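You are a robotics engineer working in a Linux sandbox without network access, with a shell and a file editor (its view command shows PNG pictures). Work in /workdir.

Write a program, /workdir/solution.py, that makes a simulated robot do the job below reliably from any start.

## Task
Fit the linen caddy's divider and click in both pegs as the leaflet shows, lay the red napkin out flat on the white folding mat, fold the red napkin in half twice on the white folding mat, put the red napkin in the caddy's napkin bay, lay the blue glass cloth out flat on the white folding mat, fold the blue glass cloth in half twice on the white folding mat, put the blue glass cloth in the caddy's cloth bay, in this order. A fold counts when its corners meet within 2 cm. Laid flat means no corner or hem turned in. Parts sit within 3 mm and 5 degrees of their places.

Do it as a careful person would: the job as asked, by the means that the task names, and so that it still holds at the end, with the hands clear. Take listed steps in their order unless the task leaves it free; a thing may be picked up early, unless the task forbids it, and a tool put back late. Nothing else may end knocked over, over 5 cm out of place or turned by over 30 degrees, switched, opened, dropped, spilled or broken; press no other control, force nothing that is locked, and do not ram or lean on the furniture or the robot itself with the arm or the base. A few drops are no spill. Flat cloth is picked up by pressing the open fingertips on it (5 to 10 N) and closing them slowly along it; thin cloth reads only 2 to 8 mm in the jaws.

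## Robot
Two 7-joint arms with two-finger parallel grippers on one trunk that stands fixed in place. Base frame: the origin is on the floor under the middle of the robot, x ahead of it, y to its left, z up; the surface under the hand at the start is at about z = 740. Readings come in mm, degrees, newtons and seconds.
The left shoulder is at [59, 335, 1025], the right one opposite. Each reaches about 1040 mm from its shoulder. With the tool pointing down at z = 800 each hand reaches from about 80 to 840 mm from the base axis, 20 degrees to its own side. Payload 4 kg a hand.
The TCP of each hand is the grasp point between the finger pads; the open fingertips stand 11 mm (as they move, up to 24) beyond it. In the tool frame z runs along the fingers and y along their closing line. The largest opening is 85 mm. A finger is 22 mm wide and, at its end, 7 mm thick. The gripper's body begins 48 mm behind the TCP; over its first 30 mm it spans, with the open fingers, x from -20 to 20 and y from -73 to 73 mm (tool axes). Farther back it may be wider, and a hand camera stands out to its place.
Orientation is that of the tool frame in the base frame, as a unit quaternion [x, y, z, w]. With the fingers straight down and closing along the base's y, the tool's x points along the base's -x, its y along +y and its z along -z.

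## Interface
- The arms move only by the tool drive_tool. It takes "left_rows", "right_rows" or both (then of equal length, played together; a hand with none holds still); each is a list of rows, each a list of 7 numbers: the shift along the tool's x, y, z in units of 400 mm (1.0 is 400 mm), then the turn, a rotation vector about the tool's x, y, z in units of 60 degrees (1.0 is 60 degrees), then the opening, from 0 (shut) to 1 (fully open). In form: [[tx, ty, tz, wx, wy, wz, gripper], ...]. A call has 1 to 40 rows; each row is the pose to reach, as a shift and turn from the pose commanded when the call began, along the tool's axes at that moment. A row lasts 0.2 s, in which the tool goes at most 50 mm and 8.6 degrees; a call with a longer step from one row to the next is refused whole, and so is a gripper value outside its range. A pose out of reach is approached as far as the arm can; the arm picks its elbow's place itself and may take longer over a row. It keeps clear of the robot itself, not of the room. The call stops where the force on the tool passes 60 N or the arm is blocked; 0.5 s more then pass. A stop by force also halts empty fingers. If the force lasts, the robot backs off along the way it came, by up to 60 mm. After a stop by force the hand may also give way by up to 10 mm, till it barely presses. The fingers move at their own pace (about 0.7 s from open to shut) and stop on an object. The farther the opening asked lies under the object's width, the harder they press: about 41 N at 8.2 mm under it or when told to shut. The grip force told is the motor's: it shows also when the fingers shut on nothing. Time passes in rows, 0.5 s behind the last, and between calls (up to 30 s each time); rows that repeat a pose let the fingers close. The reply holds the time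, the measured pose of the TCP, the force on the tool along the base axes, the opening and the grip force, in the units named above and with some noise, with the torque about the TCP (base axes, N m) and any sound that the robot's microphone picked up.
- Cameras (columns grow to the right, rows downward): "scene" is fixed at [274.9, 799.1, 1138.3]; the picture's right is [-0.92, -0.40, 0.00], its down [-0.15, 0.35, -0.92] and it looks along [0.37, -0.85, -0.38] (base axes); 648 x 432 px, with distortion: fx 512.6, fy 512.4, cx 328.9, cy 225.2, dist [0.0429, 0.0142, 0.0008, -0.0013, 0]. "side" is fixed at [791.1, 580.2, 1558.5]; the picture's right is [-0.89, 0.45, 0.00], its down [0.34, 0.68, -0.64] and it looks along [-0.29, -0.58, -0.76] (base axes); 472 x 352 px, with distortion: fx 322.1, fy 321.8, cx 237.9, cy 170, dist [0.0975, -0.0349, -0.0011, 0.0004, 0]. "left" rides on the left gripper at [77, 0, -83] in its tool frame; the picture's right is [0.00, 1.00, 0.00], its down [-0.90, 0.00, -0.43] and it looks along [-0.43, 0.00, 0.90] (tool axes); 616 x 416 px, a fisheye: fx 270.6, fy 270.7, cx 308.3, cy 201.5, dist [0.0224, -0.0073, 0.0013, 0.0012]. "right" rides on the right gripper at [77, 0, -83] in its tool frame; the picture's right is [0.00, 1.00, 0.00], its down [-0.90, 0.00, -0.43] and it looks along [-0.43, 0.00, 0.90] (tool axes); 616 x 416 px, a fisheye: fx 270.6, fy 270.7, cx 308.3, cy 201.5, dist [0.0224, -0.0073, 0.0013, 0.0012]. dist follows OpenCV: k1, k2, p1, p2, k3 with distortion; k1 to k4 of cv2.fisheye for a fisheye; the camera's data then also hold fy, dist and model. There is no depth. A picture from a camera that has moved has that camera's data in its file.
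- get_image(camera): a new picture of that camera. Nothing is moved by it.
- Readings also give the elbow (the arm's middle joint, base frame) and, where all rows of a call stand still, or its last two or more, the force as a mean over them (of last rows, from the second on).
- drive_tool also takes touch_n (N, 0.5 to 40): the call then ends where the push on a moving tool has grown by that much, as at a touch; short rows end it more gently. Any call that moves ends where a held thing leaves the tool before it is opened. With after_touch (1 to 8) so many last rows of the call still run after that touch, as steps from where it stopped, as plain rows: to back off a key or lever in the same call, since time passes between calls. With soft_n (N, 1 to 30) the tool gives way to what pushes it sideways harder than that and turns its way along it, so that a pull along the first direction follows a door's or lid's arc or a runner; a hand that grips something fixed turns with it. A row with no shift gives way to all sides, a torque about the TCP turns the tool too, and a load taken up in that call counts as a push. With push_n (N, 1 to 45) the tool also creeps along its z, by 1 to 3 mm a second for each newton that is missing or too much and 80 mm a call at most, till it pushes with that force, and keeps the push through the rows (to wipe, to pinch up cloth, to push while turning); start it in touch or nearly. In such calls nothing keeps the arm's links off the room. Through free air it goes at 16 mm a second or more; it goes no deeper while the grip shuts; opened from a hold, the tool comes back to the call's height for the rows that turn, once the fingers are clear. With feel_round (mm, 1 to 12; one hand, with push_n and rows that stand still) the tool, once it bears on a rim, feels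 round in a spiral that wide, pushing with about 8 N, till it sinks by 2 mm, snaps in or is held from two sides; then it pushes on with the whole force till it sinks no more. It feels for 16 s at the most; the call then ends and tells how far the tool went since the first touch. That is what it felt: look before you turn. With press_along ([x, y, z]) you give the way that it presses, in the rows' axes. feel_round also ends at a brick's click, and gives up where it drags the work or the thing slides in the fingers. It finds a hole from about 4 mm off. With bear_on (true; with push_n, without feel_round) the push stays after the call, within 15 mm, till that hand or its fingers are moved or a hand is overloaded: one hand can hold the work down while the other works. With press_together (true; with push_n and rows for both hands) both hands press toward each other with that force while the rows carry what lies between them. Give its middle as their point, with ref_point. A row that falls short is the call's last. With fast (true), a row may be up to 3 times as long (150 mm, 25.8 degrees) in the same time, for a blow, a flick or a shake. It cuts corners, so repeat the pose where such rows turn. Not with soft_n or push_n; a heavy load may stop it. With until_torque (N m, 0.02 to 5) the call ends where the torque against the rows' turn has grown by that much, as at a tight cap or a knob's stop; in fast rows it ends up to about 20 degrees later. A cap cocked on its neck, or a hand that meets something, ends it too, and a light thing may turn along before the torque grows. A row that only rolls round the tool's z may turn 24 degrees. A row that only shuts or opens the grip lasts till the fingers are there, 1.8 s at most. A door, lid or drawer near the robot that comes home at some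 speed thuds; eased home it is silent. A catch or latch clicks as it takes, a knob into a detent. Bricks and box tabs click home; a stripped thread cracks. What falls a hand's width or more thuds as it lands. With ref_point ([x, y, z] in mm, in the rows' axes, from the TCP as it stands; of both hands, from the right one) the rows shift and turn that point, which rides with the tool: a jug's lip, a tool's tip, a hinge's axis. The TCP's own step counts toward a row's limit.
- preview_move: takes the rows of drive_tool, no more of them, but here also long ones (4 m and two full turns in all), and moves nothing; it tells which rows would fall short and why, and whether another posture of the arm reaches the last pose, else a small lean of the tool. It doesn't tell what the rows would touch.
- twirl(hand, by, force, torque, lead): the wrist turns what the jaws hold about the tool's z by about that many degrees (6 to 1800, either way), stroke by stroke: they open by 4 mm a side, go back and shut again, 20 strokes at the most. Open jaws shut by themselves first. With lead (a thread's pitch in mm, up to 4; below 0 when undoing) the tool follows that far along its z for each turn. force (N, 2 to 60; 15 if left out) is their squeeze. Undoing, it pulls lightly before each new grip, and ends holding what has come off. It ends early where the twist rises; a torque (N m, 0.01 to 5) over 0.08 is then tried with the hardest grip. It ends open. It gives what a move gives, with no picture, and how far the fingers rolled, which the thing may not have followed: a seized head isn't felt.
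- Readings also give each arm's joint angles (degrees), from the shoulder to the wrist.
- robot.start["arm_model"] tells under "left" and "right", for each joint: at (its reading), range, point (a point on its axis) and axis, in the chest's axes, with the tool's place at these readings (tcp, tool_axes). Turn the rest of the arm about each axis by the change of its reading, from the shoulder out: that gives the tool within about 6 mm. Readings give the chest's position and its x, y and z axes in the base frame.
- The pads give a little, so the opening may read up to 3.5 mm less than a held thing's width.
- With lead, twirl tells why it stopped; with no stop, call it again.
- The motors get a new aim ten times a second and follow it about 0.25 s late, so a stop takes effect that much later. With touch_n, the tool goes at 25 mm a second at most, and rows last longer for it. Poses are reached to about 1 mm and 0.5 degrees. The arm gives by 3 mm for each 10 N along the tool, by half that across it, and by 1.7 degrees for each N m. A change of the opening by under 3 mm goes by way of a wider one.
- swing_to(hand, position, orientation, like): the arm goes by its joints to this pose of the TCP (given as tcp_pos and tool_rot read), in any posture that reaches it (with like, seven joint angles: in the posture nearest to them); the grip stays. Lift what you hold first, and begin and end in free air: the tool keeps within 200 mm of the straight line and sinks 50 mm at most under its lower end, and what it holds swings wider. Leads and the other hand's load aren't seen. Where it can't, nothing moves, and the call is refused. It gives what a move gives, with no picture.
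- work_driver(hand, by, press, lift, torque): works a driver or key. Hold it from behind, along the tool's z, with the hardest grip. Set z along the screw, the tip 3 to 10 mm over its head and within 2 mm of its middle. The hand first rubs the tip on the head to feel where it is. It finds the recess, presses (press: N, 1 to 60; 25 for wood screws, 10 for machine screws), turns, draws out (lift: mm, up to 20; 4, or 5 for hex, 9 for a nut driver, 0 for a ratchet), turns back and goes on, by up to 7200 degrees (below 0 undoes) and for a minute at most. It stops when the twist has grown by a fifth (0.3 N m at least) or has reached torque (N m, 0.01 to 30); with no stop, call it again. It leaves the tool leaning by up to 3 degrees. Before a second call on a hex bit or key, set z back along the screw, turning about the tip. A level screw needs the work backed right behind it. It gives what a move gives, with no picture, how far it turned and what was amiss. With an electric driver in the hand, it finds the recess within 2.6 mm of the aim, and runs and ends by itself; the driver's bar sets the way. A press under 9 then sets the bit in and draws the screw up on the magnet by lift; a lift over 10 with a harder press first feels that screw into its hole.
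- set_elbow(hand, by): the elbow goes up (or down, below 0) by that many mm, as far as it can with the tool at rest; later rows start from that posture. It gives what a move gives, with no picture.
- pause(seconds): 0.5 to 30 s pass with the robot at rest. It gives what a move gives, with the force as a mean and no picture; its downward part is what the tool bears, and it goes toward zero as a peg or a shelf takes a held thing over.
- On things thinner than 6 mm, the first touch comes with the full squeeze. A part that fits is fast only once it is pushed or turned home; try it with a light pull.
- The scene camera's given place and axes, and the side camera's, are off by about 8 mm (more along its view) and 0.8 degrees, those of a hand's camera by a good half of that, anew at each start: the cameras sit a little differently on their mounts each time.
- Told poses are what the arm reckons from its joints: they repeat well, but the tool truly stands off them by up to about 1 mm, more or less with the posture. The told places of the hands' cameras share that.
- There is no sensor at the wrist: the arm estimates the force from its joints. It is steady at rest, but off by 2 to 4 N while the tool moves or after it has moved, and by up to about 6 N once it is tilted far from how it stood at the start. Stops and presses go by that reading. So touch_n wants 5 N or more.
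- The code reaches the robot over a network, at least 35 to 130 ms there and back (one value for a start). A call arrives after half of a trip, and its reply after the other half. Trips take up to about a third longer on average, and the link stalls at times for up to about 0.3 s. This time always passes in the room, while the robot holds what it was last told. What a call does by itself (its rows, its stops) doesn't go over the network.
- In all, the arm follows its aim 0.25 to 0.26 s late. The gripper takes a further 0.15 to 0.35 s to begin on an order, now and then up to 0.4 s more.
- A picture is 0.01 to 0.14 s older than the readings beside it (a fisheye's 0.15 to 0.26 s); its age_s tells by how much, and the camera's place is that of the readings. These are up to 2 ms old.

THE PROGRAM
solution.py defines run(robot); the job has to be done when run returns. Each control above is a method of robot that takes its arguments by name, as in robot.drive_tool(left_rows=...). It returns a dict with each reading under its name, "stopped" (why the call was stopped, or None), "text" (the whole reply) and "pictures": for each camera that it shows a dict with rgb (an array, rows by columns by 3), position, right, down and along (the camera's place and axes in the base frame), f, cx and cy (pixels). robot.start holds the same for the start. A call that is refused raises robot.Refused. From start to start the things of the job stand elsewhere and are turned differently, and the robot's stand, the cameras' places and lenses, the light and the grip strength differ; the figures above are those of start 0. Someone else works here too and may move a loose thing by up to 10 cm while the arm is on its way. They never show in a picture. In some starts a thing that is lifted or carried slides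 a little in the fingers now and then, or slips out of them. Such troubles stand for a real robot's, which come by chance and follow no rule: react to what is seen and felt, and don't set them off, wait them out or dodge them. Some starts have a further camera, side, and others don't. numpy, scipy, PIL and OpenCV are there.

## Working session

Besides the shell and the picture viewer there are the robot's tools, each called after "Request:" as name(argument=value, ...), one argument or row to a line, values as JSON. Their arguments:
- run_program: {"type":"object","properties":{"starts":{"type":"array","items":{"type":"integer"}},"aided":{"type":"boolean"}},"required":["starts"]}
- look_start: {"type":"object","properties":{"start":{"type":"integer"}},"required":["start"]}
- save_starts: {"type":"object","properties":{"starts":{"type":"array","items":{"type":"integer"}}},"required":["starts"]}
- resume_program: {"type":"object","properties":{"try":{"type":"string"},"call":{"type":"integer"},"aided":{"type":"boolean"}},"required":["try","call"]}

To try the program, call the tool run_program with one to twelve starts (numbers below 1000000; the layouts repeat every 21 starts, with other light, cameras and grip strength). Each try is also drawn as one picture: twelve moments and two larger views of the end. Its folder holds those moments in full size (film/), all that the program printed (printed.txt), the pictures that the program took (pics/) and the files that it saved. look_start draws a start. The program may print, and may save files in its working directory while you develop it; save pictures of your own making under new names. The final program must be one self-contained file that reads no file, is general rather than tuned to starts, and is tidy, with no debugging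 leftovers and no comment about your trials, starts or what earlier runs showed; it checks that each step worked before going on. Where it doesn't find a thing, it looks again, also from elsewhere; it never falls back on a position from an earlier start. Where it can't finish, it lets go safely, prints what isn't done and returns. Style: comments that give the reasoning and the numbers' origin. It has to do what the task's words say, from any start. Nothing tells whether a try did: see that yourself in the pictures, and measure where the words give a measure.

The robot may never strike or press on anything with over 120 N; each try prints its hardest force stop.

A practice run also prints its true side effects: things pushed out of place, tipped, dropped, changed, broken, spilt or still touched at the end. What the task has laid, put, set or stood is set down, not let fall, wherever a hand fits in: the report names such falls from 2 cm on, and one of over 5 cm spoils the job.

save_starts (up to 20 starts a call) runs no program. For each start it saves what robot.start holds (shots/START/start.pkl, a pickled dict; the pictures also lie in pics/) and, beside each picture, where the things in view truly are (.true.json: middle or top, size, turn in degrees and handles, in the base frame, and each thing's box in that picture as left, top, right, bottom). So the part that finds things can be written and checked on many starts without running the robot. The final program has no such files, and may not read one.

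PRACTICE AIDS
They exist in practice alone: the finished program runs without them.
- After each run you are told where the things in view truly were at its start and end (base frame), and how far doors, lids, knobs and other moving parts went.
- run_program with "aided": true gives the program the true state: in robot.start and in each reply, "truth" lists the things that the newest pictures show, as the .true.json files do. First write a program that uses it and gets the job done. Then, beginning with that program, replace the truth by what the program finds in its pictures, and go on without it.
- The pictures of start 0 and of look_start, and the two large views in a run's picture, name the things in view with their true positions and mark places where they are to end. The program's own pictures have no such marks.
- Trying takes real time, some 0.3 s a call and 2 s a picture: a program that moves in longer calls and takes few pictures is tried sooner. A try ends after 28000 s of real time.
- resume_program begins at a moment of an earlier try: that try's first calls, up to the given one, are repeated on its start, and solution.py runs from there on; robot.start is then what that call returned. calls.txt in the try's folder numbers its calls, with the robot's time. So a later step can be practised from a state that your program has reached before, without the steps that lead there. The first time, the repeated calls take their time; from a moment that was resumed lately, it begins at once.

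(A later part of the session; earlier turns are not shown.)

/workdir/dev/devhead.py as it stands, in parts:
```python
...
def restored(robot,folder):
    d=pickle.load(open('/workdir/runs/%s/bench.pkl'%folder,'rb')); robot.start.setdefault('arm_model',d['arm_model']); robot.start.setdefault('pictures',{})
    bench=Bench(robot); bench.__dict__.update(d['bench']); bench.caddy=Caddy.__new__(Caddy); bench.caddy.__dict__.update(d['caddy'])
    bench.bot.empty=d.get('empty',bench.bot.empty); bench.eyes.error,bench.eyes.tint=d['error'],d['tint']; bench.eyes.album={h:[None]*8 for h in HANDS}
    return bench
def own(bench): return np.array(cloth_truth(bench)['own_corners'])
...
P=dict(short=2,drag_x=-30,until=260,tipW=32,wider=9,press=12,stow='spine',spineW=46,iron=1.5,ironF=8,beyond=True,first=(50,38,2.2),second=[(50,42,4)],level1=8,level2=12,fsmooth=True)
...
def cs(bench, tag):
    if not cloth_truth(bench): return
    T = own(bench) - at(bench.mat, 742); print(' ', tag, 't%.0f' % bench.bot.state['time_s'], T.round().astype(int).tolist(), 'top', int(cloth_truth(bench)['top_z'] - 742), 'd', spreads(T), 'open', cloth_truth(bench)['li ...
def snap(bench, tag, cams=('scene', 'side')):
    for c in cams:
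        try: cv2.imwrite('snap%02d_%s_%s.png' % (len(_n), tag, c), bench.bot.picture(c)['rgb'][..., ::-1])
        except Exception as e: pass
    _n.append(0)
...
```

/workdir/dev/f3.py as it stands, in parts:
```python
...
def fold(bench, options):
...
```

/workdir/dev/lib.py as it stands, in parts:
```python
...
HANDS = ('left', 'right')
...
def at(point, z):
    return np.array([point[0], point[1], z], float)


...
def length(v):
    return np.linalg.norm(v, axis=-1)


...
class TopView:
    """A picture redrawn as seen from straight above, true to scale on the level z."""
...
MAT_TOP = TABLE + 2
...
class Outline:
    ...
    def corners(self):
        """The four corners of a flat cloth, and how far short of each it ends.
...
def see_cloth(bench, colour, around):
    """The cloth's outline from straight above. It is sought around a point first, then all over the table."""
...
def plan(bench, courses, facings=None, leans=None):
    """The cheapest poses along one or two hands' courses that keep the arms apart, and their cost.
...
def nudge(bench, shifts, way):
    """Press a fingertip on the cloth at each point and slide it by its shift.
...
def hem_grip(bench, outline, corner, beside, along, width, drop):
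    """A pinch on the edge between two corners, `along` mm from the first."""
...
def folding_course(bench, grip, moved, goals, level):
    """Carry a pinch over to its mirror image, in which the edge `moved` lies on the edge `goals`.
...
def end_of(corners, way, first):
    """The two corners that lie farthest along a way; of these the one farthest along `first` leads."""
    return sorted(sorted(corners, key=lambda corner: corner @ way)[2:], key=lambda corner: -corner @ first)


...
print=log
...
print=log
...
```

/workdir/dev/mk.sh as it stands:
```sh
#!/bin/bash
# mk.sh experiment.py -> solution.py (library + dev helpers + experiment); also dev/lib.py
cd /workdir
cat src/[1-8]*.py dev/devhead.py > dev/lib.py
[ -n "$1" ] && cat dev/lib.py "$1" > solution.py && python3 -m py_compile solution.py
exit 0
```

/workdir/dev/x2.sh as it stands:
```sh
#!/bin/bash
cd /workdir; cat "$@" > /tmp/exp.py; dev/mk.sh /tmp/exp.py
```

```bash
cd /workdir; for d in runs/049*; do echo $d; grep -h -E "^(ONCE|TWICE|STOWED)|pinched" $d/log.txt | tail -n 6 | cut -c1-230; done; sed -n 60,140p src_v8/85_fold.py
```

```text
runs/049_start1010
  TRUTH pinched t=339 [[-141, -179, 1], [-144, 80, 14], [-175, 74, 1], [-117, -192, 6]] open 0.48 top 28 d [260, 34, 273, 27, 256, 274]
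TWICE t=350 sides [168, 166, 139, 136] SPREAD xy 54 3d 54 [[-20, -14], [14, 15], [2, 27], [4, -27]] z [1, 10, 11, 7] top 40
TWICE t=368 sides [168, 168, 145, 140] SPREAD xy 60 3d 60 [[-19, -12], [16, 16], [3, 28], [1, -32]] z [1, 10, 8, 7] top 39
  pinched [('l', 'W46', 'lean0', 7.9)]  l:c2[-50, 66, -18]
  TRUTH pinched t=384 [[-141, -184, 0], [-114, -153, 11], [-121, -144, 5], [-117, -206, 7]] open 0.24 top 41 d [42, 12, 62, 33, 45, 53]
STOWED t=402 sides [152, 137, 140, 176] SPREAD xy 66 3d 67 [[-31, -22], [8, 25], [1, 29], [23, -33]] z [4, 14, 6, 21] top 39 in bay [-92. -80.] [73. 86.]
runs/049_start1032
  TRUTH pinched t=254 [[-112, -175, 1], [-93, -168, 19], [-92, 112, 39], [-80, 111, 28]] open 0.48 top 39 d [27, 281, 16, 290, 291, 280]
TWICE t=265 sides [142, 165, 143, 136] SPREAD xy 29 3d 36 [[-9, -8], [3, -6], [-4, -2], [9, 16]] z [1, 9, 22, 22] top 33
TWICE t=283 sides [142, 167, 144, 140] SPREAD xy 17 3d 18 [[-6, -4], [5, -2], [-5, -1], [6, 8]] z [1, 6, 13, 8] top 34
  pinched [('l', 'W46', 'lean0', 3.5)]  l:c3[-60, 104, -19]
  TRUTH pinched t=300 [[-113, -174, 1], [-102, -176, 5], [-114, -175, 13], [-103, -164, 8]] open 0.22 top 40 d [11, 14, 16, 15, 12, 12]
STOWED t=317 sides [173, 145, 159, 133] SPREAD xy 36 3d 39 [[-7, 8], [20, -12], [-7, -8], [-6, 12]] z [3, 22, 18, 14] top 44 in bay [-74. -97.] [71. 74.]
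runs/049_start1058
  pinched [('l', 'W32', 'lean0', 2.8), ('r', 'W32', 'lean0', 0.0)]  l:c3[1, 1, -2] l:c1[-3, 1, 0] r:c0[11, 12, -9]
  pinched [('r', 'W41', 'lean0', 2.0)]  r:c0[8, 1, 7]
  pinched [('l', 'W32', 'lean0', 2.4), ('r', 'W32', 'lean0', 0.0)]  l:c1[6, 0, 9] l:c3[11, 0, 16] r:c2[-3, -4, -2]
  pinched [('r', 'W41', 'lean0', 1.2)]  r:c2[-8, 0, 0]
  pinched [('l', 'W50', 'lean15', 3.2), ('r', 'W52', 'lean0', 3.2)]  l:c0[-54, -24, 3] r:c3[2, 1, -1] r:c1[10, 1, 21]
  pinched [('l', 'W32', 'lean0', 1.6), ('r', 'W52', 'lean0', 2.4)]  l:c2[-5, 0, 14] r:c1[6, 1, 13]
runs/049_start1084
  TRUTH pinched t=254 [[-135, -128, 1], [-107, -150, 15], [-136, 147, 1], [-134, 142, 3]] open 0.48 top 43 d [38, 299, 5, 271, 276, 294]
TWICE t=266 sides [143, 143, 163, 150] SPREAD xy 24 3d 31 [[3, 2], [14, 5], [-9, -1], [-8, -5]] z [15, 21, 1, 3] top 37
TWICE t=285 sides [160, 152, 150, 127] SPREAD xy 53 3d 54 [[16, 15], [-32, -7], [7, -2], [8, -6]] z [9, 0, 1, 3] top 46
  pinched [('l', 'W46', 'lean0', 4.1)]  l:c2[-46, -90, -25]
  TRUTH pinched t=302 [[-128, 174, 6], [-175, 141, 1], [-136, 147, 1], [-135, 149, 1]] open 0.24 top 42 d [57, 39, 2, 26, 28, 40]
STOWED t=319 sides [147, 153, 161, 167] SPREAD xy 27 3d 31 [[14, 2], [-2, 15], [-11, -9], [-1, -9]] z [18, 15, 3, 12] top 30 in bay [-71. -79.] [93. 80.]
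runs/049_start1112
  TRUTH pinched t=236 [[-140, -147, 1], [-128, -143, 2], [-148, 133, 5], [-144, 132, 1]] open 0.46 top 24 d [12, 277, 5, 280, 281, 276]
TWICE t=247 sides [222, 179, 239, 144] SPREAD xy 197 3d 197 [[-40, -125], [38, -9], [-2, 68], [2, 65]] z [0, 23, 5, 1] top 28
TWICE t=267 sides [226, 180, 242, 144] SPREAD xy 197 3d 197 [[-40, -123], [39, -12], [-1, 70], [2, 66]] z [0, 9, 3, 1] top 28
  pinched [('l', 'W46', 'lean0', 1.9)]  l:c1[20, 78, -13]
  TRUTH pinched t=290 [[-173, -68, 1], [-107, 53, 7], [-147, 136, 4], [-144, 132, 1]] open 0.31 top 39 d [138, 92, 5, 203, 206, 87]
STOWED t=307 sides [216, 137, 220, 128] SPREAD xy 191 3d 192 [[113, -28], [-56, 61], [-31, -30], [-26, -2]] z [7, 27, -1, 49] top 60 in bay [-135.  -67.] [81. 94.]
runs/049_start1131
  TRUTH pinched t=254 [[-158, -121, 39], [-156, 134, 13], [-167, 129, 3], [-135, -139, 1]] open 0.48 top 39 d [257, 15, 270, 47, 253, 275]
TWICE t=266 sides [157, 145, 160, 149] SPREAD xy 25 3d 26 [[-7, -3], [7, 11], [-3, 6], [2, -14]] z [9, 11, 3, 15] top 23
TWICE t=279 sides [158, 147, 161, 149] SPREAD xy 24 3d 24 [[-8, -4], [8, 11], [-2, 5], [2, -12]] z [8, 11, 3, 10] top 23
  pinched [('l', 'W46', 'lean0', 8.4)]  l:c3[-66, -82, -14]
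  TRUTH pinched t=297 [[-168, 125, 8], [-154, 143, 10], [-167, 129, 3], [-159, 117, 10]] open 0.23 top 43 d [22, 20, 16, 12, 6, 26]
STOWED t=320 sides [152, 162, 157, 129] SPREAD xy 28 3d 32 [[-4, 8], [18, -1], [-4, 1], [-10, -8]] z [14, 10, 4, 25] top 37 in bay [-76. -79.] [83. 87.]
runs/049_start1137
  TRUTH pinched t=280 [[-135, -110, 32], [-132, 152, 3], [-140, 155, 6], [-125, -114, 24]] open 0.47 top 34 d [264, 9, 271, 13, 267, 267]
TWICE t=293 sides [148, 142, 157, 150] SPREAD xy 23 3d 29 [[4, 7], [3, 4], [-6, 5], [0, -16]] z [11, 2, 4, 23] top 37
TWICE t=306 sides [150, 142, 160, 152] SPREAD xy 19 3d 20 [[5, 6], [5, 1], [-3, 2], [-6, -10]] z [8, 2, 2, 4] top 38
  pinched [('l', 'W46', 'lean-3', 2.3)]  l:c1[-30, -25, 5]
  TRUTH pinched t=322 [[-125, 123, 50], [-114, 132, 23], [-132, 154, 12], [-139, 112, 43]] open 0.25 top 50 d [30, 30, 52, 19, 49, 37]
STOWED t=339 sides [167, 196, 180, 180] SPREAD xy 164 3d 165 [[1, 50], [8, 39], [10, -114], [-18, 26]] z [14, 2, 0, 6] top 61 in bay [ -85. -161.] [78. 65.]
runs/049_start1163
  TRUTH pinched t=394 [[-139, -140, 14], [-115, -133, 22], [151, -147, 10], [159, -143, 7]] open 0.48 top 34 d [26, 267, 9, 299, 291, 275]
TWICE t=408 sides [284, 168, 235, 139] SPREAD xy 230 3d 230 [[-162, -43], [46, 26], [54, 6], [62, 10]] z [-1, 18, 10, 7] top 29
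TWICE t=425 sides [272, 178, 308, 134] SPREAD xy 228 3d 228 [[-158, -41], [64, 15], [46, 10], [48, 16]] z [-1, 13, 7, 1] top 34
  pinched [('l', 'W46', 'lean19', 2.9)]  l:c1[40, -25, -7]
  TRUTH pinched t=443 [[-47, -204, -1], [153, -141, 19], [153, -142, 10], [159, -142, 9]] open 0.36 top 30 d [211, 9, 6, 216, 210, 11]
STOWED t=460 sides [361, 150, 348, 158] SPREAD xy 331 3d 331 [[91, 51], [21, 161], [-19, -61], [-92, -150]] z [-1, 13, 11, 10] top 52 in bay [ -60. -260.] [140.  79.]
runs/049_start1189
  TRUTH pinched t=248 [[-148, -124, 6], [-131, -146, 4], [-149, 120, 1], [-145, 121, 1]] open 0.46 top 29 d [27, 267, 4, 246, 245, 268]
TWICE t=261 sides [147, 151, 148, 153] SPREAD xy 33 3d 37 [[-4, -19], [6, -9], [-3, 13], [1, 14]] z [17, 26, 1, 1] top 35
TWICE t=276 sides [176, 220, 151, 189] SPREAD xy 59 3d 62 [[-19, -1], [-14, 32], [13, -15], [19, -17]] z [12, 20, 1, 0] top 35
  pinched [('l', 'W46', 'lean-4', 4.9)]  l:c1[-53, 13, 7]
  TRUTH pinched t=296 [[-187, 136, 15], [-178, 165, 23], [-152, 123, 1], [-145, 121, 0]] open 0.29 top 37 d [31, 54, 7, 47, 39, 59]
STOWED t=313 sides [151, 266, 142, 268] SPREAD xy 237 3d 238 [[-30, 3], [16, 155], [8, -76], [6, -82]] z [4, 21, 1, 4] top 45 in bay [-121. -197.] [60. 74.]
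runs/049_start1217
ONCE t=257 sides [299, 126, 310, 108] ERR [((0, 1), [1, 11, -14]), ((3, 2), [-21, 13, 3])] z [20, 6, 5, 2] top 27
ONCE t=287 sides [301, 124, 307, 136] ERR [((0, 1), [6, -20, -1]), ((3, 2), [-21, 14, -1])] z [4, 3, 2, 3] top 21
  pinched [('r', 'W42', 'lean0', 3.3)]  r:c3[32, -15, -1]
  TRUTH pinched t=300 [[161, 161, 4], [167, 141, 3], [-133, 121, 1], [-107, 106, 14]] open 0.46 top 37 d [20, 301, 32, 274, 297, 277]
TWICE t=312 sides [147, 144, 154, 142] SPREAD xy 25 3d 27 [[6, 10], [10, -11], [-6, 8], [-11, -7]] z [3, 2, 12, 15] top 36
TWICE t=326 sides [154, 141, 155, 143] SPREAD xy 28 3d 29 [[6, 6], [10, -14], [-6, 10], [-10, -3]] z [3, 2, 9, 9] top 32
runs/049_start1224
  TRUTH pinched t=297 [[-118, 52, 28], [137, 162, 1], [164, 151, 3], [-71, 124, 31]] open 0.45 top 34 d [279, 29, 239, 86, 300, 214]
TWICE t=310 sides [164, 217, 152, 230] SPREAD xy 207 3d 207 [[-32, -146], [4, 58], [28, 48], [-1, 42]] z [1, 1, 3, 4] top 41
TWICE t=313 sides [150, 214, 151, 211] SPREAD xy 207 3d 207 [[-32, -146], [4, 58], [28, 48], [-1, 42]] z [1, 1, 3, 4] top 41
  pinched [('l', 'W46', 'lean0', 2.4)]  l:c3[-54, -23, -8]
  TRUTH pinched t=331 [[105, -41, 1], [142, 142, 2], [164, 147, 3], [128, 135, 3]] open 0.28 top 38 d [187, 22, 37, 178, 198, 15]
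STOWED t=346 sides [133, 192, 103, 184] SPREAD xy 156 3d 156 [[-62, -74], [21, -4], [36, 10], [5, 68]] z [13, 6, 3, 3] top 59 in bay [-95. -96.] [41. 94.]
runs/049_start1252
ONCE t=372 sides [139, 289, 124, 306] ERR [((0, 1), [-13, 15, 17]), ((3, 2), [-4, 14, 8])] z [0, 17, 10, 2] top 19
ONCE t=399 sides [140, 288, 125, 306] ERR [((0, 1), [-7, 6, 7]), ((3, 2), [-6, 16, 1])] z [0, 7, 2, 1] top 18
  pinched [('l', 'W42', 'lean0', 8.8)]  l:c2[40, 18, 14]
  TRUTH pinched t=416 [[174, -104, 0], [167, -98, 7], [-99, -82, 27], [-110, -91, 26]] open 0.44 top 30 d [11, 268, 14, 286, 276, 278]
TWICE t=430 sides [143, 165, 146, 138] SPREAD xy 29 3d 34 [[3, -11], [-3, -6], [5, 18], [-5, -1]] z [0, 6, 18, 14] top 43
TWICE t=445 sides [146, 141, 178, 147] SPREAD xy 28 3d 32 [[-6, 2], [4, -12], [10, 15], [-7, -4]] z [-1, -1, 16, 13] top 23
        taken, own = dict(zip(hands, grips)), dict(zip(hands, courses))
        if (taken['left'].edge - taken['right'].edge)[1] > -60:
            cost, poses = plan(bench, own, facing_away(taken) if second else None)
            # A fold needs the whole sweep, to catch every layer and to keep the cloth in its place.
            options.append((cost + 30 * sum(grip.sweep < grip.width for grip in grips), taken, poses, own, way))
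    return options


def packet_grips(bench, outline, first, second):
    """The pinches that would hold a packet's four corners together; these lie toward both `first` and `second`."""
    corners = outline.corners()[0]
    if P['stow'] == 'diag':  #DEV
        corner = outline.rim[np.argmax(outline.rim @ (first + second))]  #DEV
        return [edge_grip(bench, corner, unit(outline.middle - corner), P['stowW'], 10, P['stowdrop'])]  #DEV
    return [hem_grip(bench, outline, *end_of(corners, one, other), P['stowalong'], P['stowW'], P['stowdrop']) for one, other in ((first, second), (second, first))]


def second_folds(bench, outline, opened):
    """The options for a strip, each with the cost of taking up its packet afterwards."""
    options = []
    for way in (sign * np.cross(UP, opened) for sign in (1, -1)):
        later = min(plan(bench, {'left': [pinch_station(bench, grip)]})[0] for grip in packet_grips(bench, halved(outline, way), opened, way))
        options += [(cost + later, *rest) for cost, *rest in fold_options(bench, outline, way, opened)]
    return options


def first_folds(bench, outline):
    """The options for a flat cloth, each with a share of the cost of what follows it."""
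    options = []
    for way in (*bench.mat_axes.T[:2], *-bench.mat_axes.T[:2]):
        later = min(option[0] for option in second_folds(bench, halved(outline, way), way))
        options += [(cost + later, *rest) for cost, *rest in fold_options(bench, outline, way)]
    return options


def fold(bench, options):
    """Carry out the cheapest option of fold_options(). Returns its way."""
    bot = bench.bot
    print('  fold options', [(np.round(o[0]).item(), ''.join(h[0] for h in o[1]), round(bearing(o[4]))) for o in sorted(options, key=lambda o: o[0])[:4]])  #DEV
    _, grips, poses, courses, way = first_in_reach(bench, options)
    mark(bench, 'fold', list(grips.values()), [g.sweep for g in grips.values()])  #DEV
    layers(bench, grips, way)  #DEV
    pinch(bench, grips, poses)
    jaw_pictures(bench, list(grips)[:1], 'fold')  #DEV
    bot.go({h: poses[h][1:] for h in grips}, step=25, rest=1)
    print('  over pitch %s lean %s' % ([round(np.degrees(np.arcsin(-bot.axes(h)[:, 2] @ courses[h][-1].way))) for h in grips], [round(lean_of(bot.axes(h))) for h in grips]), in_jaws(bench, grips))  #DEV
    lay_hem(bench, {h: course[-1].way for h, course in courses.items()})
    return way


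def stow(bench, colour, outline, first, second):
    """Take the packet by its four corners, which keeps them together, and draw it over a wall into its bay."""
    bot, caddy, options = bench.bot, bench.caddy, []
    for grip, quarter in itertools.product(packet_grips(bench, outline, first, second), range(4)):
        offset = at(grip.edge + HEM * grip.inward - outline.middle, 0)
        outward = unit(offset)
        hang = length(outline.rim - anchor(grip)).max() + 10
        closing = heading(bearing(caddy.x) + 90 * quarter + 45 * (P['stow'] == 'diag'))
        swing = wrap(bearing(closing) - bearing(grip.inward))
        way = turn(UP, swing) @ outward
        # The packet goes toward the wall behind it, which leaves the fingers room to turn the hems down.
        end = caddy.bay(colour) + turn(UP, swing) @ offset + 10 * closing
        course = [Station([end - back * way + rise * UP], closing, 0, 0.2) for back, rise in (
            (hang - 5, hang + 65), (hang - 10, hang + 10), (hang - 60, hang - 40), (70, 75), (25, 30))]
        course.append(Station([end + P['level2'] * UP, end + P['level2'] * UP - 15 * closing], closing, 8, 0.5, 14))
        lift = [pinch_station(bench, grip)] + [Station([at(anchor(grip) - back * outward, MAT_TOP + rise)], grip.inward, 0, 0.2)
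                                               for back, rise in ((20, 80), (90, hang + 75))]
        lift.append(Station([(lift[-1].tips[0] + course[0].tips[0]) / 2], turn(UP, swing / 2) @ grip.inward, 0, 0.1))
        cost, poses = plan(bench, {'left': lift + course})
        # Behind the bay there should be plain walls, not the divider or a peg.
        cost += 15 * max(0, -way @ caddy.y) + 15 * max(0, way @ unit(caddy.bay(colour) - caddy.middle)) + 0.03 * abs(swing)
        options.append((cost + 30 * (grip.sweep < grip.width), {'left': grip}, poses, -closing))
    print('  stow options', [(np.round(o[0]).item(), round(bearing(o[1]['left'].inward)), round(bearing(o[3]))) for o in sorted(options, key=lambda o: o[0])[:4]])  #DEV
    _, grips, poses, way = first_in_reach(bench, options)
    mark(bench, 'stow', list(grips.values()), [g.sweep for g in grips.values()])  #DEV
    pinch(bench, grips, poses)
    jaw_pictures(bench, ['left'], 'stow')  #DEV
    bot.go({'left': poses['left'][1:5]}, step=25, rest=2)
    print('  above', in_jaws(bench, grips), bot.opening('left'))  #DEV
    bot.go({'left': poses['left'][5:]}, step=18, rest=1)
    print('  down', in_jaws(bench, grips))  #DEV
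```

```bash
cd /workdir; cat runs/065*/log.txt | cut -c1-220 | head -70
```

```text
LOOK 1 blue area 1.02 box [280.1 318.5] whole True
  TRUTH  t=179 [[-128, -165, 2], [147, -152, 1], [145, 159, 2], [-132, 145, 1]] open 0.99 top 7 d [276, 312, 278, 311, 425, 408]
  flat t179 [[-128, -166, 2], [148, -153, 1], [146, 159, 2], [-132, 145, 1]] top 7 d [276, 312, 278, 311, 425, 408] open 0.99
true_up [[-7, 8], [-9, 2], [0, -10], [0, -2]]
  truth t179 [[-128, -166, 2], [148, -153, 1], [146, 159, 2], [-132, 145, 1]] top 7 d [276, 312, 278, 311, 425, 408] open 0.99
   nudged [[-7, 8], [0, -10]] -> [[-2, 4, 0], [-1, -4, 0], [0, -5, 1], [-1, 4, 0]]
LOOK 2 blue area 1.02 box [280.3 316.3] whole True
  TRUTH  t=195 [[-130, -161, 2], [146, -156, 1], [145, 154, 3], [-133, 149, 1]] open 1.0 top 6 d [277, 311, 279, 311, 419, 414]
true_up [[-4, 3], [-8, -2], [0, -4], [1, 2]]
  truth t195 [[-130, -162, 2], [147, -157, 1], [146, 154, 3], [-133, 149, 1]] top 6 d [277, 311, 279, 311, 419, 414] open 1.0
   nudged [[-4, 3], [-8, -2]] -> [[-5, 1, -1], [-3, 0, 0], [0, 0, 0], [-1, 1, 0]]
LOOK 3 blue area 1.03 box [282.5 316.5] whole True
  TRUTH  t=209 [[-135, -160, 1], [143, -156, 1], [145, 154, 3], [-134, 150, 1]] open 1.0 top 5 d [279, 311, 280, 311, 422, 414]
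true_up [[-2, 3], [-3, -2], [3, -4], [1, 4]]
  truth t209 [[-135, -161, 1], [144, -157, 1], [146, 154, 3], [-134, 150, 1]] top 5 d [279, 311, 280, 311, 422, 414] open 1.0
  fold options [(13.0, 'rl', -90), (119.0, 'lr', -90)]
   q hover {'l': [42, 35, -6, 111, 8, 29, -54], 'r': [38, 54, 6, 66, -5, 65, -32]}
 MOVE fold [38, 38] [('c2', -2, 54, 'z3'), ('c3', 2, -55, 'z1')]
  pinched [('r', 'W38', 'lean-3', 0.0), ('l', 'W38', 'lean4', 1.6)]  r:c2[36, -27, 11] l:c3[-20, -2, 39]
  pinched [('r', 'W47', 'lean-3', 2.5)]  r:c2[30, 3, 20]
  over pitch [-3, -3] lean [-4, 4]  r:c2[27, 15, 7] l:c3[-14, 11, 28]
  room {'right': 24, 'left': 24}
  laid t251 [[-134, -156, 1], [145, -152, 1], [116, -165, 1], [-121, -164, 6]] top 18 d [279, 31, 237, 16, 250, 266] open 0.52
  smoothed -12 [('r', 'lean0', 'z1.0', 71.3, [-2.0, 1.0, 10.0])] 
  smoothed -12 [('l', 'lean0', 'z-4.3', 71.9, [2.0, 5.0, 9.0])] 
  smoothed t275 [[-134, -156, 1], [145, -151, 1], [106, -192, -1], [-155, -176, 1]] top 43 d [279, 56, 261, 29, 242, 301] open 0.46
  (left the tool, going on)
LOOK 4 blue area 0.39 box [158.2 308.2] whole True
  TRUTH  t=283 [[-134, -155, 1], [143, -149, 1], [10, -195, -1], [-170, -120, 5]] open 0.4 top 51 d [278, 140, 196, 50, 150, 315]
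ONCE t=283 sides [158, 308, 158, 308] l(ahead -35 in -36 z 5/1) r(ahead 46 in 133 z -1/1) top 51
CHECKPOINT ONCE t 282.7 real 176 cpu 18
   felt  | l 2.1 F1 | r 1.2 F5
   felt  | l 0.3 F0 [8, -26] | r 2.4 F6 [8]
   felt  | l 0.2 F6 [14, -20] | r 2.5 F6 [14]
   felt  | l 0.3 F6 [20, -14] | r 2.6 F7 [20]
   felt  | l 0.2 F7 [27, -6] | r 2.5 F5 [26]
   felt  | l 1.6 F6 [35, 1] | r 2.4 F6 [33]
   felt  | l 0.5 F7 [-25, 7] | r 2.5 F6 [5]
   felt  | l 0.3 F6 [-19, 14] | r 2.5 F6 [11]
   felt  | l 0.4 F6 [-13, 20] | r 2.6 F7 [17]
   felt  | l 0.6 F2 [-6, 27] | r 2.7 F7 [24]
   felt  | l 0.4 F6 [1, 35] | r 3.0 F6 [32]
   felt  | l 2.0 F5 [7, 6] | r 3.3 F7 [38]
  over [-7. -1.] short [28 28] tip 1.7 shift [28 28]
  over [-5. 34.] short [28 28] tip -0.1 shift [ 28 -28]
   nudged [[28, -28], [28, -28]] -> [[1, 1, 0], [2, -7, 0], [7, -8, 0], [30, -32, 3]]
LOOK 5 blue area 0.34 box [151.3 279.2] whole True
  TRUTH  t=346 [[-133, -154, 1], [145, -154, 1], [17, -203, -1], [-138, -152, 10]] open 0.35 top 47 d [279, 137, 164, 10, 158, 284]
ONCE t=346 sides [159, 279, 151, 267] l(ahead -2 in -5 z 10/1) r(ahead 49 in 128 z -1/1) top 47
CHECKPOINT ONCE t 345.9 real 318 cpu 20
SHORT [('left hand out of reach, approached as far as the arm can', 'row 21 (row 21: the arm would meet the other arm; short by 14.0 mm and 0.0 degrees)')] {'l': [68, 60, 0, 44, 0, 76, -69], 'r': [1, 43, -4, 81, 3, 56, -
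travel: a pose is out of reach
swing refused it found no way there; nothing moved
```

```bash
cd /workdir; ls runs/*/close_* 2>/dev/null | head; ls runs/049_start1131 runs/049_start1084 | head -60; cat dev/sheet.py; ls runs/063* runs/064* | head -40
```

```text
runs/041_start496/close_c0.png
runs/041_start496/close_c3.png
runs/041_start496/close_jleft.png
runs/041_start496/close_jright.png
runs/042_start496/close_c0.png
runs/042_start496/close_c3.png
runs/042_start496/close_jleft.png
runs/042_start496/close_jright.png
runs/043_start496/close_0.png
runs/043_start496/close_1.png
runs/049_start1084:
bench.pkl
calls.txt
film
film.png
log.txt
look01.jpg
look01.pkl
look02.jpg
look02.pkl
look03.jpg
look03.pkl
look04.jpg
look04.pkl
look05.jpg
look05.pkl
look06.jpg
look06.pkl
look07.jpg
look07.pkl
look08.jpg
look08.pkl
look09.jpg
look09.pkl
look10.jpg
look10.pkl
pics
printed.txt
solution.py

runs/049_start1131:
bench.pkl
calls.txt
film
film.png
log.txt
look01.jpg
look01.pkl
look02.jpg
look02.pkl
look03.jpg
look03.pkl
look04.jpg
look04.pkl
look05.jpg
look05.pkl
look06.jpg
look06.pkl
look07.jpg
look07.pkl
look08.jpg
look08.pkl
look09.jpg
look09.pkl
look10.jpg
look10.pkl
pics
printed.txt
solution.py
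import sys,glob,cv2,numpy as np,os
fs=[f for a in sys.argv[3:] for f in sorted(glob.glob('/workdir/runs/'+a),key=os.path.getmtime)]
H=int(sys.argv[1]); n=int(sys.argv[2]); ims=[]
for f in fs:
    im=cv2.imread(f); 
    if 'snap' in f and 'scene' in f: im=im[100:400,130:530]
    im=cv2.resize(im,(int(im.shape[1]*H/im.shape[0]),H)); cv2.putText(im,os.path.basename(f)[:-4],(3,H-5),0,0.5,(0,255,255),1); ims.append(im)
rows=[np.hstack(ims[k:k+n]) for k in range(0,len(ims),n)]; W=max(r.shape[1] for r in rows)
cv2.imwrite('/workdir/view/a.png',np.vstack([np.pad(r,((0,0),(0,W-r.shape[1]),(0,0))) for r in rows]))
runs/063_start1504:
calls.txt
film
film.png
log.txt
look01.jpg
look01.pkl
pics
printed.txt
snap01_end_scene.png
solution.py

runs/064_start1504:
bench.pkl
calls.txt
film
film.png
log.txt
look01.jpg
look01.pkl
look02.jpg
look02.pkl
look03.jpg
look03.pkl
look04.jpg
look04.pkl
look05.jpg
look05.pkl
pics
printed.txt
snap01_twice_scene.png
snap02_patted_scene.png
snap03_patted_scene.png
solution.py
```

```bash
cd /workdir; cat > /tmp/v.py <<'E'
import pickle,cv2,numpy as np,glob
ims=[]
for f in ['049_start1131/look09','049_start1084/look08','049_start1032/look08','049_start1137/look09','064_start1504/look03','049_start1217/look09']:
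    try: d=pickle.load(open('runs/%s.pkl'%f,'rb'))
    except Exception as e: print(e); continue
    exec(open('dev/lib.py').read()) if 'TopView' not in globals() else None
    T=np.array(d['truth']['own_corners']); c=d['rim'].mean(0)
    v=TopView(d['cam'],c,110,750,0.5); im=np.ascontiguousarray(v.rgb[::-1,::-1,::-1])
    for k,p in enumerate(T): cv2.circle(im,(int(439-(p[1]-v.origin[1])*2),int(439-(p[0]-v.origin[0])*2)),3,(0,255,255),1)
    ims.append(im)
cv2.imwrite('view/a.png',np.vstack([np.hstack(ims[:3]),np.hstack(ims[3:6])]))
E
python3 /tmp/v.py
```

```text
(no output)
```

View /workdir/view/a.png

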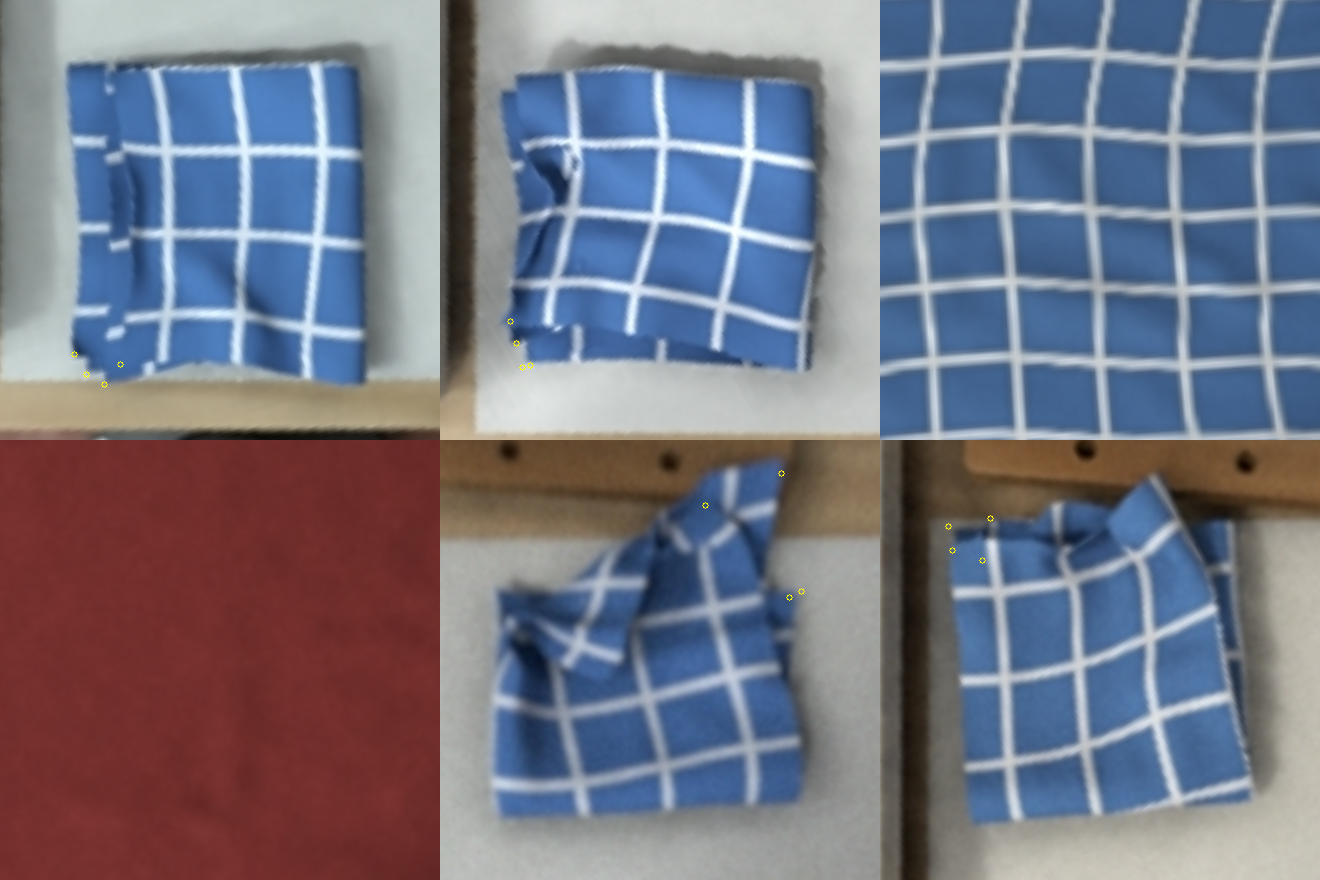

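```bash
cd /workdir
cat > dev/e54.py <<'E'
def fold2_options(bench, outline, way, opened, along, width, drop, level):
    moved, goals = (end_of(outline.corners()[0], sign * way, opened) for sign in (-1, 1))
    grip = hem_grip(bench, outline, *moved, along, width, drop); course = folding_course(bench, grip, moved, goals, level)
    for h in HANDS:
        cost, poses = plan(bench, {h: course})
        yield cost + 30 * (grip.sweep < grip.width), {h: grip}, poses, {h: course}, way
def run(robot):
    bench = restored(robot, '050_start1504'); bench.colour = 'blue'; x, y = bench.mat_axes.T[:2]; w1, w2 = -y, -x
    outline = see_cloth(bench, 'blue', bench.mat); cs(bench, 'strip')
    T = own(bench); tops = [2, 3]; bots = [1, 0]
    for _ in range(2):
        T = own(bench); shifts = [(at(T[a] - 30 * w1 - 30 * s * x, MAT_TOP), at(T[b] - T[a], 0) * 1.15) for a, b, s in ((2, 1, 1), (3, 0, -1))]
        if max(length(s) for _, s in shifts) < 6: break
        nudge(bench, shifts, w1)
    outline = see_cloth(bench, 'blue', bench.mat); cs(bench, 'aligned')
    fold(bench, list(fold2_options(bench, outline, w2, w1, 45, 40, 3.6, 10)))
    outline = see_cloth(bench, 'blue', bench.mat); snap(bench, 'twice', ('scene',))
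    # L1=0 L2=3 L3=2 L4=1
    def at_top(a, b): return at(own(bench)[1] - a * w2 - b * w1, MAT_TOP)
    for tag, a, b, shift, F in (('corner out w2', 35, 35, 12 * w2, 5), ('corner back w2', 35, 35, -12 * w2, 5), ('corner out 15N', 35, 35, 12 * w2, 15), ('corner back 15N', 35, 35, -12 * w2, 15),
            ('corner w1', 35, 35, 12 * w1, 5), ('corner -w1', 35, 35, -12 * w1, 5), ('crease -w1', 25, 135, -12 * w1, 5), ('crease +w1', 25, 135, 12 * w1, 5), ('crease -w2', 25, 135, -12 * w2, 5), ('crease +w2', 25, 135, 12 * w2, 5)):
        P['nudgeF'] = F; print(tag); nudge(bench, [(at_top(a, b), shift)], w1)
    cs(bench, 'end'); outline = see_cloth(bench, 'blue', bench.mat)
E
dev/x2.sh dev/f3.py dev/e54.py
```

```text
(no output)
```

Request:
resume_program(
  try="056_start1504",
  call=86,
  aided=true,
)

```text
start 1504: the program ran to its end; ended at 340 s after 54 calls; force stops 0; side effects: none; picture: runs/066_start1504/film.png
truly, at the start (base frame, mm): caddy divider middle [687.0, -114.0, 779.0], turned -94.0 degrees; red marker peg middle [701.0, -278.0, 754.0], turned -161.0 degrees; blue marker peg middle [741.0, -220.0, 754.0], turned 173.0 degrees; red napkin middle [398.0, -428.0, 759.0], its own corners [[420.0, -440.0, 741.0], [323.0, -348.0, 741.0], [317.0, -392.0, 741.0], [392.0, -476.0, 741.0]], 25% lying open; white folding mat top [448.0, -135.0, 742.0], turned 90.0 degrees; caddy's napkin bay top [389.0, 153.0, 744.0], turned 90.0 degrees; blue glass cloth middle [541.0, -562.0, 762.0], its own corners [[471.0, -561.0, 743.0], [511.0, -624.0, 741.0], [593.0, -614.0, 741.0], [527.0, -540.0, 741.0]], 23% lying open; caddy's cloth bay top [585.0, 153.0, 744.0], turned 90.0 degrees; linen caddy middle [487.0, 166.0, 760.0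], turned 0.0 degrees; parts holder middle [670.0, -112.0, 754.0], turned -94.0 degrees
truly, at the end (base frame, mm): caddy divider middle [687.0, -114.0, 779.0], turned -94.0 degrees; red marker peg middle [701.0, -278.0, 754.0], turned -161.0 degrees; blue marker peg middle [741.0, -220.0, 754.0], turned 173.0 degrees; red napkin middle [398.0, -428.0, 759.0], its own corners [[420.0, -440.0, 741.0], [322.0, -348.0, 741.0], [317.0, -392.0, 741.0], [392.0, -476.0, 741.0]], 26% lying open; white folding mat top [448.0, -135.0, 742.0], turned 90.0 degrees; caddy's napkin bay top [389.0, 153.0, 744.0], turned 90.0 degrees; blue glass cloth middle [403.0, -158.0, 748.0], its own corners [[306.0, -234.0, 745.0], [321.0, -230.0, 754.0], [540.0, -242.0, 743.0], [310.0, -203.0, 744.0]], 38% lying open; caddy's cloth bay top [585.0, 153.0, 744.0], turned 90.0 degrees; brown mailer right inner wall middle [412.0, 552.0, 741.0], turned to 0.0 degrees (shut 90.0, open 0.0); test strip case middle [514.0, 445.0, 748.0], turned 5.0 degrees; brown mailer right wall top middle [412.0, 589.0, 741.0], turned to 0.0 degrees (shut 90.0, open 0.0); descaler carton middle [389.0, 440.0, 749.0], turned -4.0 degrees; brown mailer right outer wall middle [412.0, 627.0, 741.0], turned to -0.0 degrees (shut 90.0, open 0.0); brown mailer right back ear middle [499.0, 641.0, 741.0], turned to 0.0 degrees (shut 90.0, open 0.0); brown mailer right lid wing middle [587.0, 648.0, 741.0], turned to 0.0 degrees (shut 90.0, open 0.0); brown mailer right front ear middle [325.0, 641.0, 741.0], turned to -0.0 degrees (shut 90.0, open 0.0)
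truly, parts that move: brown mailer right inner wall turns from 90 (shut) to 0 (open) degrees: 0 at the start, 0 to 0 on the way, 0 at the end; brown mailer right wall top turns from 90 (shut) to 0 (open) degrees: 0 at the start, 0 to 0 on the way, 0 at the end; brown mailer right outer wall turns from 90 (shut) to 0 (open) degrees: -0 at the start, -0 to -0 on the way, -0 at the end; brown mailer right back ear turns from 90 (shut) to 0 (open) degrees: 0 at the start, 0 to 0 on the way, 0 at the end; brown mailer right lid wing turns from 90 (shut) to 0 (open) degrees: 0 at the start, 0 to 0 on the way, 0 at the end; brown mailer right front ear turns from 90 (shut) to 0 (open) degrees: -0 at the start, -0 to -0 on the way, -0 at the end
```

```bash
cd /workdir; cut -c1-200 runs/066*/log.txt; python3 dev/sheet.py 330 4 '066*/look0*.jpg' '066*/snap*'
```

```text
LOOK 1 blue area 0.50 box [289.4 154.3] whole True
  TRUTH  t=224 [[-143, -77, 2], [135, -72, 3], [140, -74, 1], [-138, -66, 1]] open 0.5 top 21 d [279, 5, 279, 12, 284, 274]
  strip t224 [[-143, -78, 2], [136, -73, 3], [141, -75, 1], [-138, -67, 1]] top 21 d [279, 5, 279, 12, 284, 274] open 0.5
   nudged [[-6, -13], [-6, 2]] -> [[0, -11, 0], [-3, -1, 0], [0, 0, 0], [0, -1, 0]]
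   nudged [[-6, -24], [-9, 1]] -> [[2, -19, -1], [-3, -3, 0], [0, 0, 0], [0, 0, 1]]
LOOK 2 blue area 0.50 box [282.7 168. ] whole True
  TRUTH  t=247 [[-141, -107, 1], [129, -76, 3], [140, -74, 1], [-138, -67, 2]] open 0.49 top 31 d [272, 11, 279, 40, 283, 268]
  aligned t247 [[-141, -108, 1], [130, -77, 3], [141, -75, 1], [-138, -68, 2]] top 31 d [272, 11, 279, 40, 283, 268] open 0.49
  fold options [(3.0, 'r', -180), (14.0, 'l', -180)]
   q hover {'l': [-53, 22, -34, 102, 15, 51, -8], 'r': [18, 49, 1, 77, -3, 58, 72]}
 MOVE fold [40] [('c2', -2, 47, 'z1')]
  pinched [('r', 'W40', 'lean0', 1.9)]  r:c1[-29, 16, 15]
  over pitch [-3] lean [-8]  r:c3[-4, -21, -11] r:c1[-40, -4, 12]
  room {'right': 24}
  laid t269 [[-138, -106, 1], [-126, -103, 13], [106, -100, 4], [-138, -68, 3]] top 33 d [17, 232, 246, 38, 244, 38] open 0.38
LOOK 3 blue area 0.38 box [250.2 172.4] whole True
  TRUTH  t=275 [[-138, -105, 1], [-126, -102, 13], [105, -99, 4], [-138, -67, 3]] open 0.38 top 33 d [17, 232, 246, 38, 244, 38]
corner out w2
   nudged [[-12, 0]] -> [[-1, 0, 1], [-4, 1, 1], [-9, -6, 0], [0, 0, 0]]
corner back w2
   nudged [[12, 0]] -> [[1, 0, 0], [9, -1, -1], [1, 0, -3], [0, 0, 0]]
corner out 15N
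   nudged [[-12, 0]] -> [[0, 0, 0], [-8, 1, 1], [-4, -3, 0], [0, 0, 0]]
corner back 15N
   nudged [[12, 0]] -> [[2, -1, 0], [9, -2, -1], [2, 1, 0], [0, 0, 0]]
corner w1
   nudged [[0, -12]] -> [[-1, 0, 0], [0, -2, 1], [1, 1, 0], [0, 0, 0]]
corner -w1
   nudged [[0, 12]] -> [[0, 1, 0], [-2, 5, -2], [0, 0, 0], [0, 0, 0]]
crease -w1
   nudged [[0, 12]] -> [[-5, 10, 1], [-5, 8, 0], [-3, 0, 0], [0, 0, -1]]
crease +w1
   nudged [[0, -12]] -> [[0, 0, 0], [0, 0, 0], [0, 0, 0], [0, 0, 0]]
crease -w2
   nudged [[12, 0]] -> [[0, 0, 0], [0, 0, 0], [0, 0, 0], [0, 0, 0]]
crease +w2
   nudged [[-12, 0]] -> [[0, -3, 0], [0, -2, 0], [-2, 0, 0], [0, 0, 0]]
  end t335 [[-142, -99, 3], [-127, -95, 12], [92, -107, 1], [-138, -68, 2]] top 31 d [17, 219, 233, 31, 234, 30] open 0.38
LOOK 4 blue area 0.38 box [169.5 247.6] whole True
  TRUTH  t=339 [[-142, -98, 3], [-127, -94, 12], [91, -106, 1], [-138, -67, 2]] open 0.38 top 31 d [17, 219, 233, 31, 234, 30]
```

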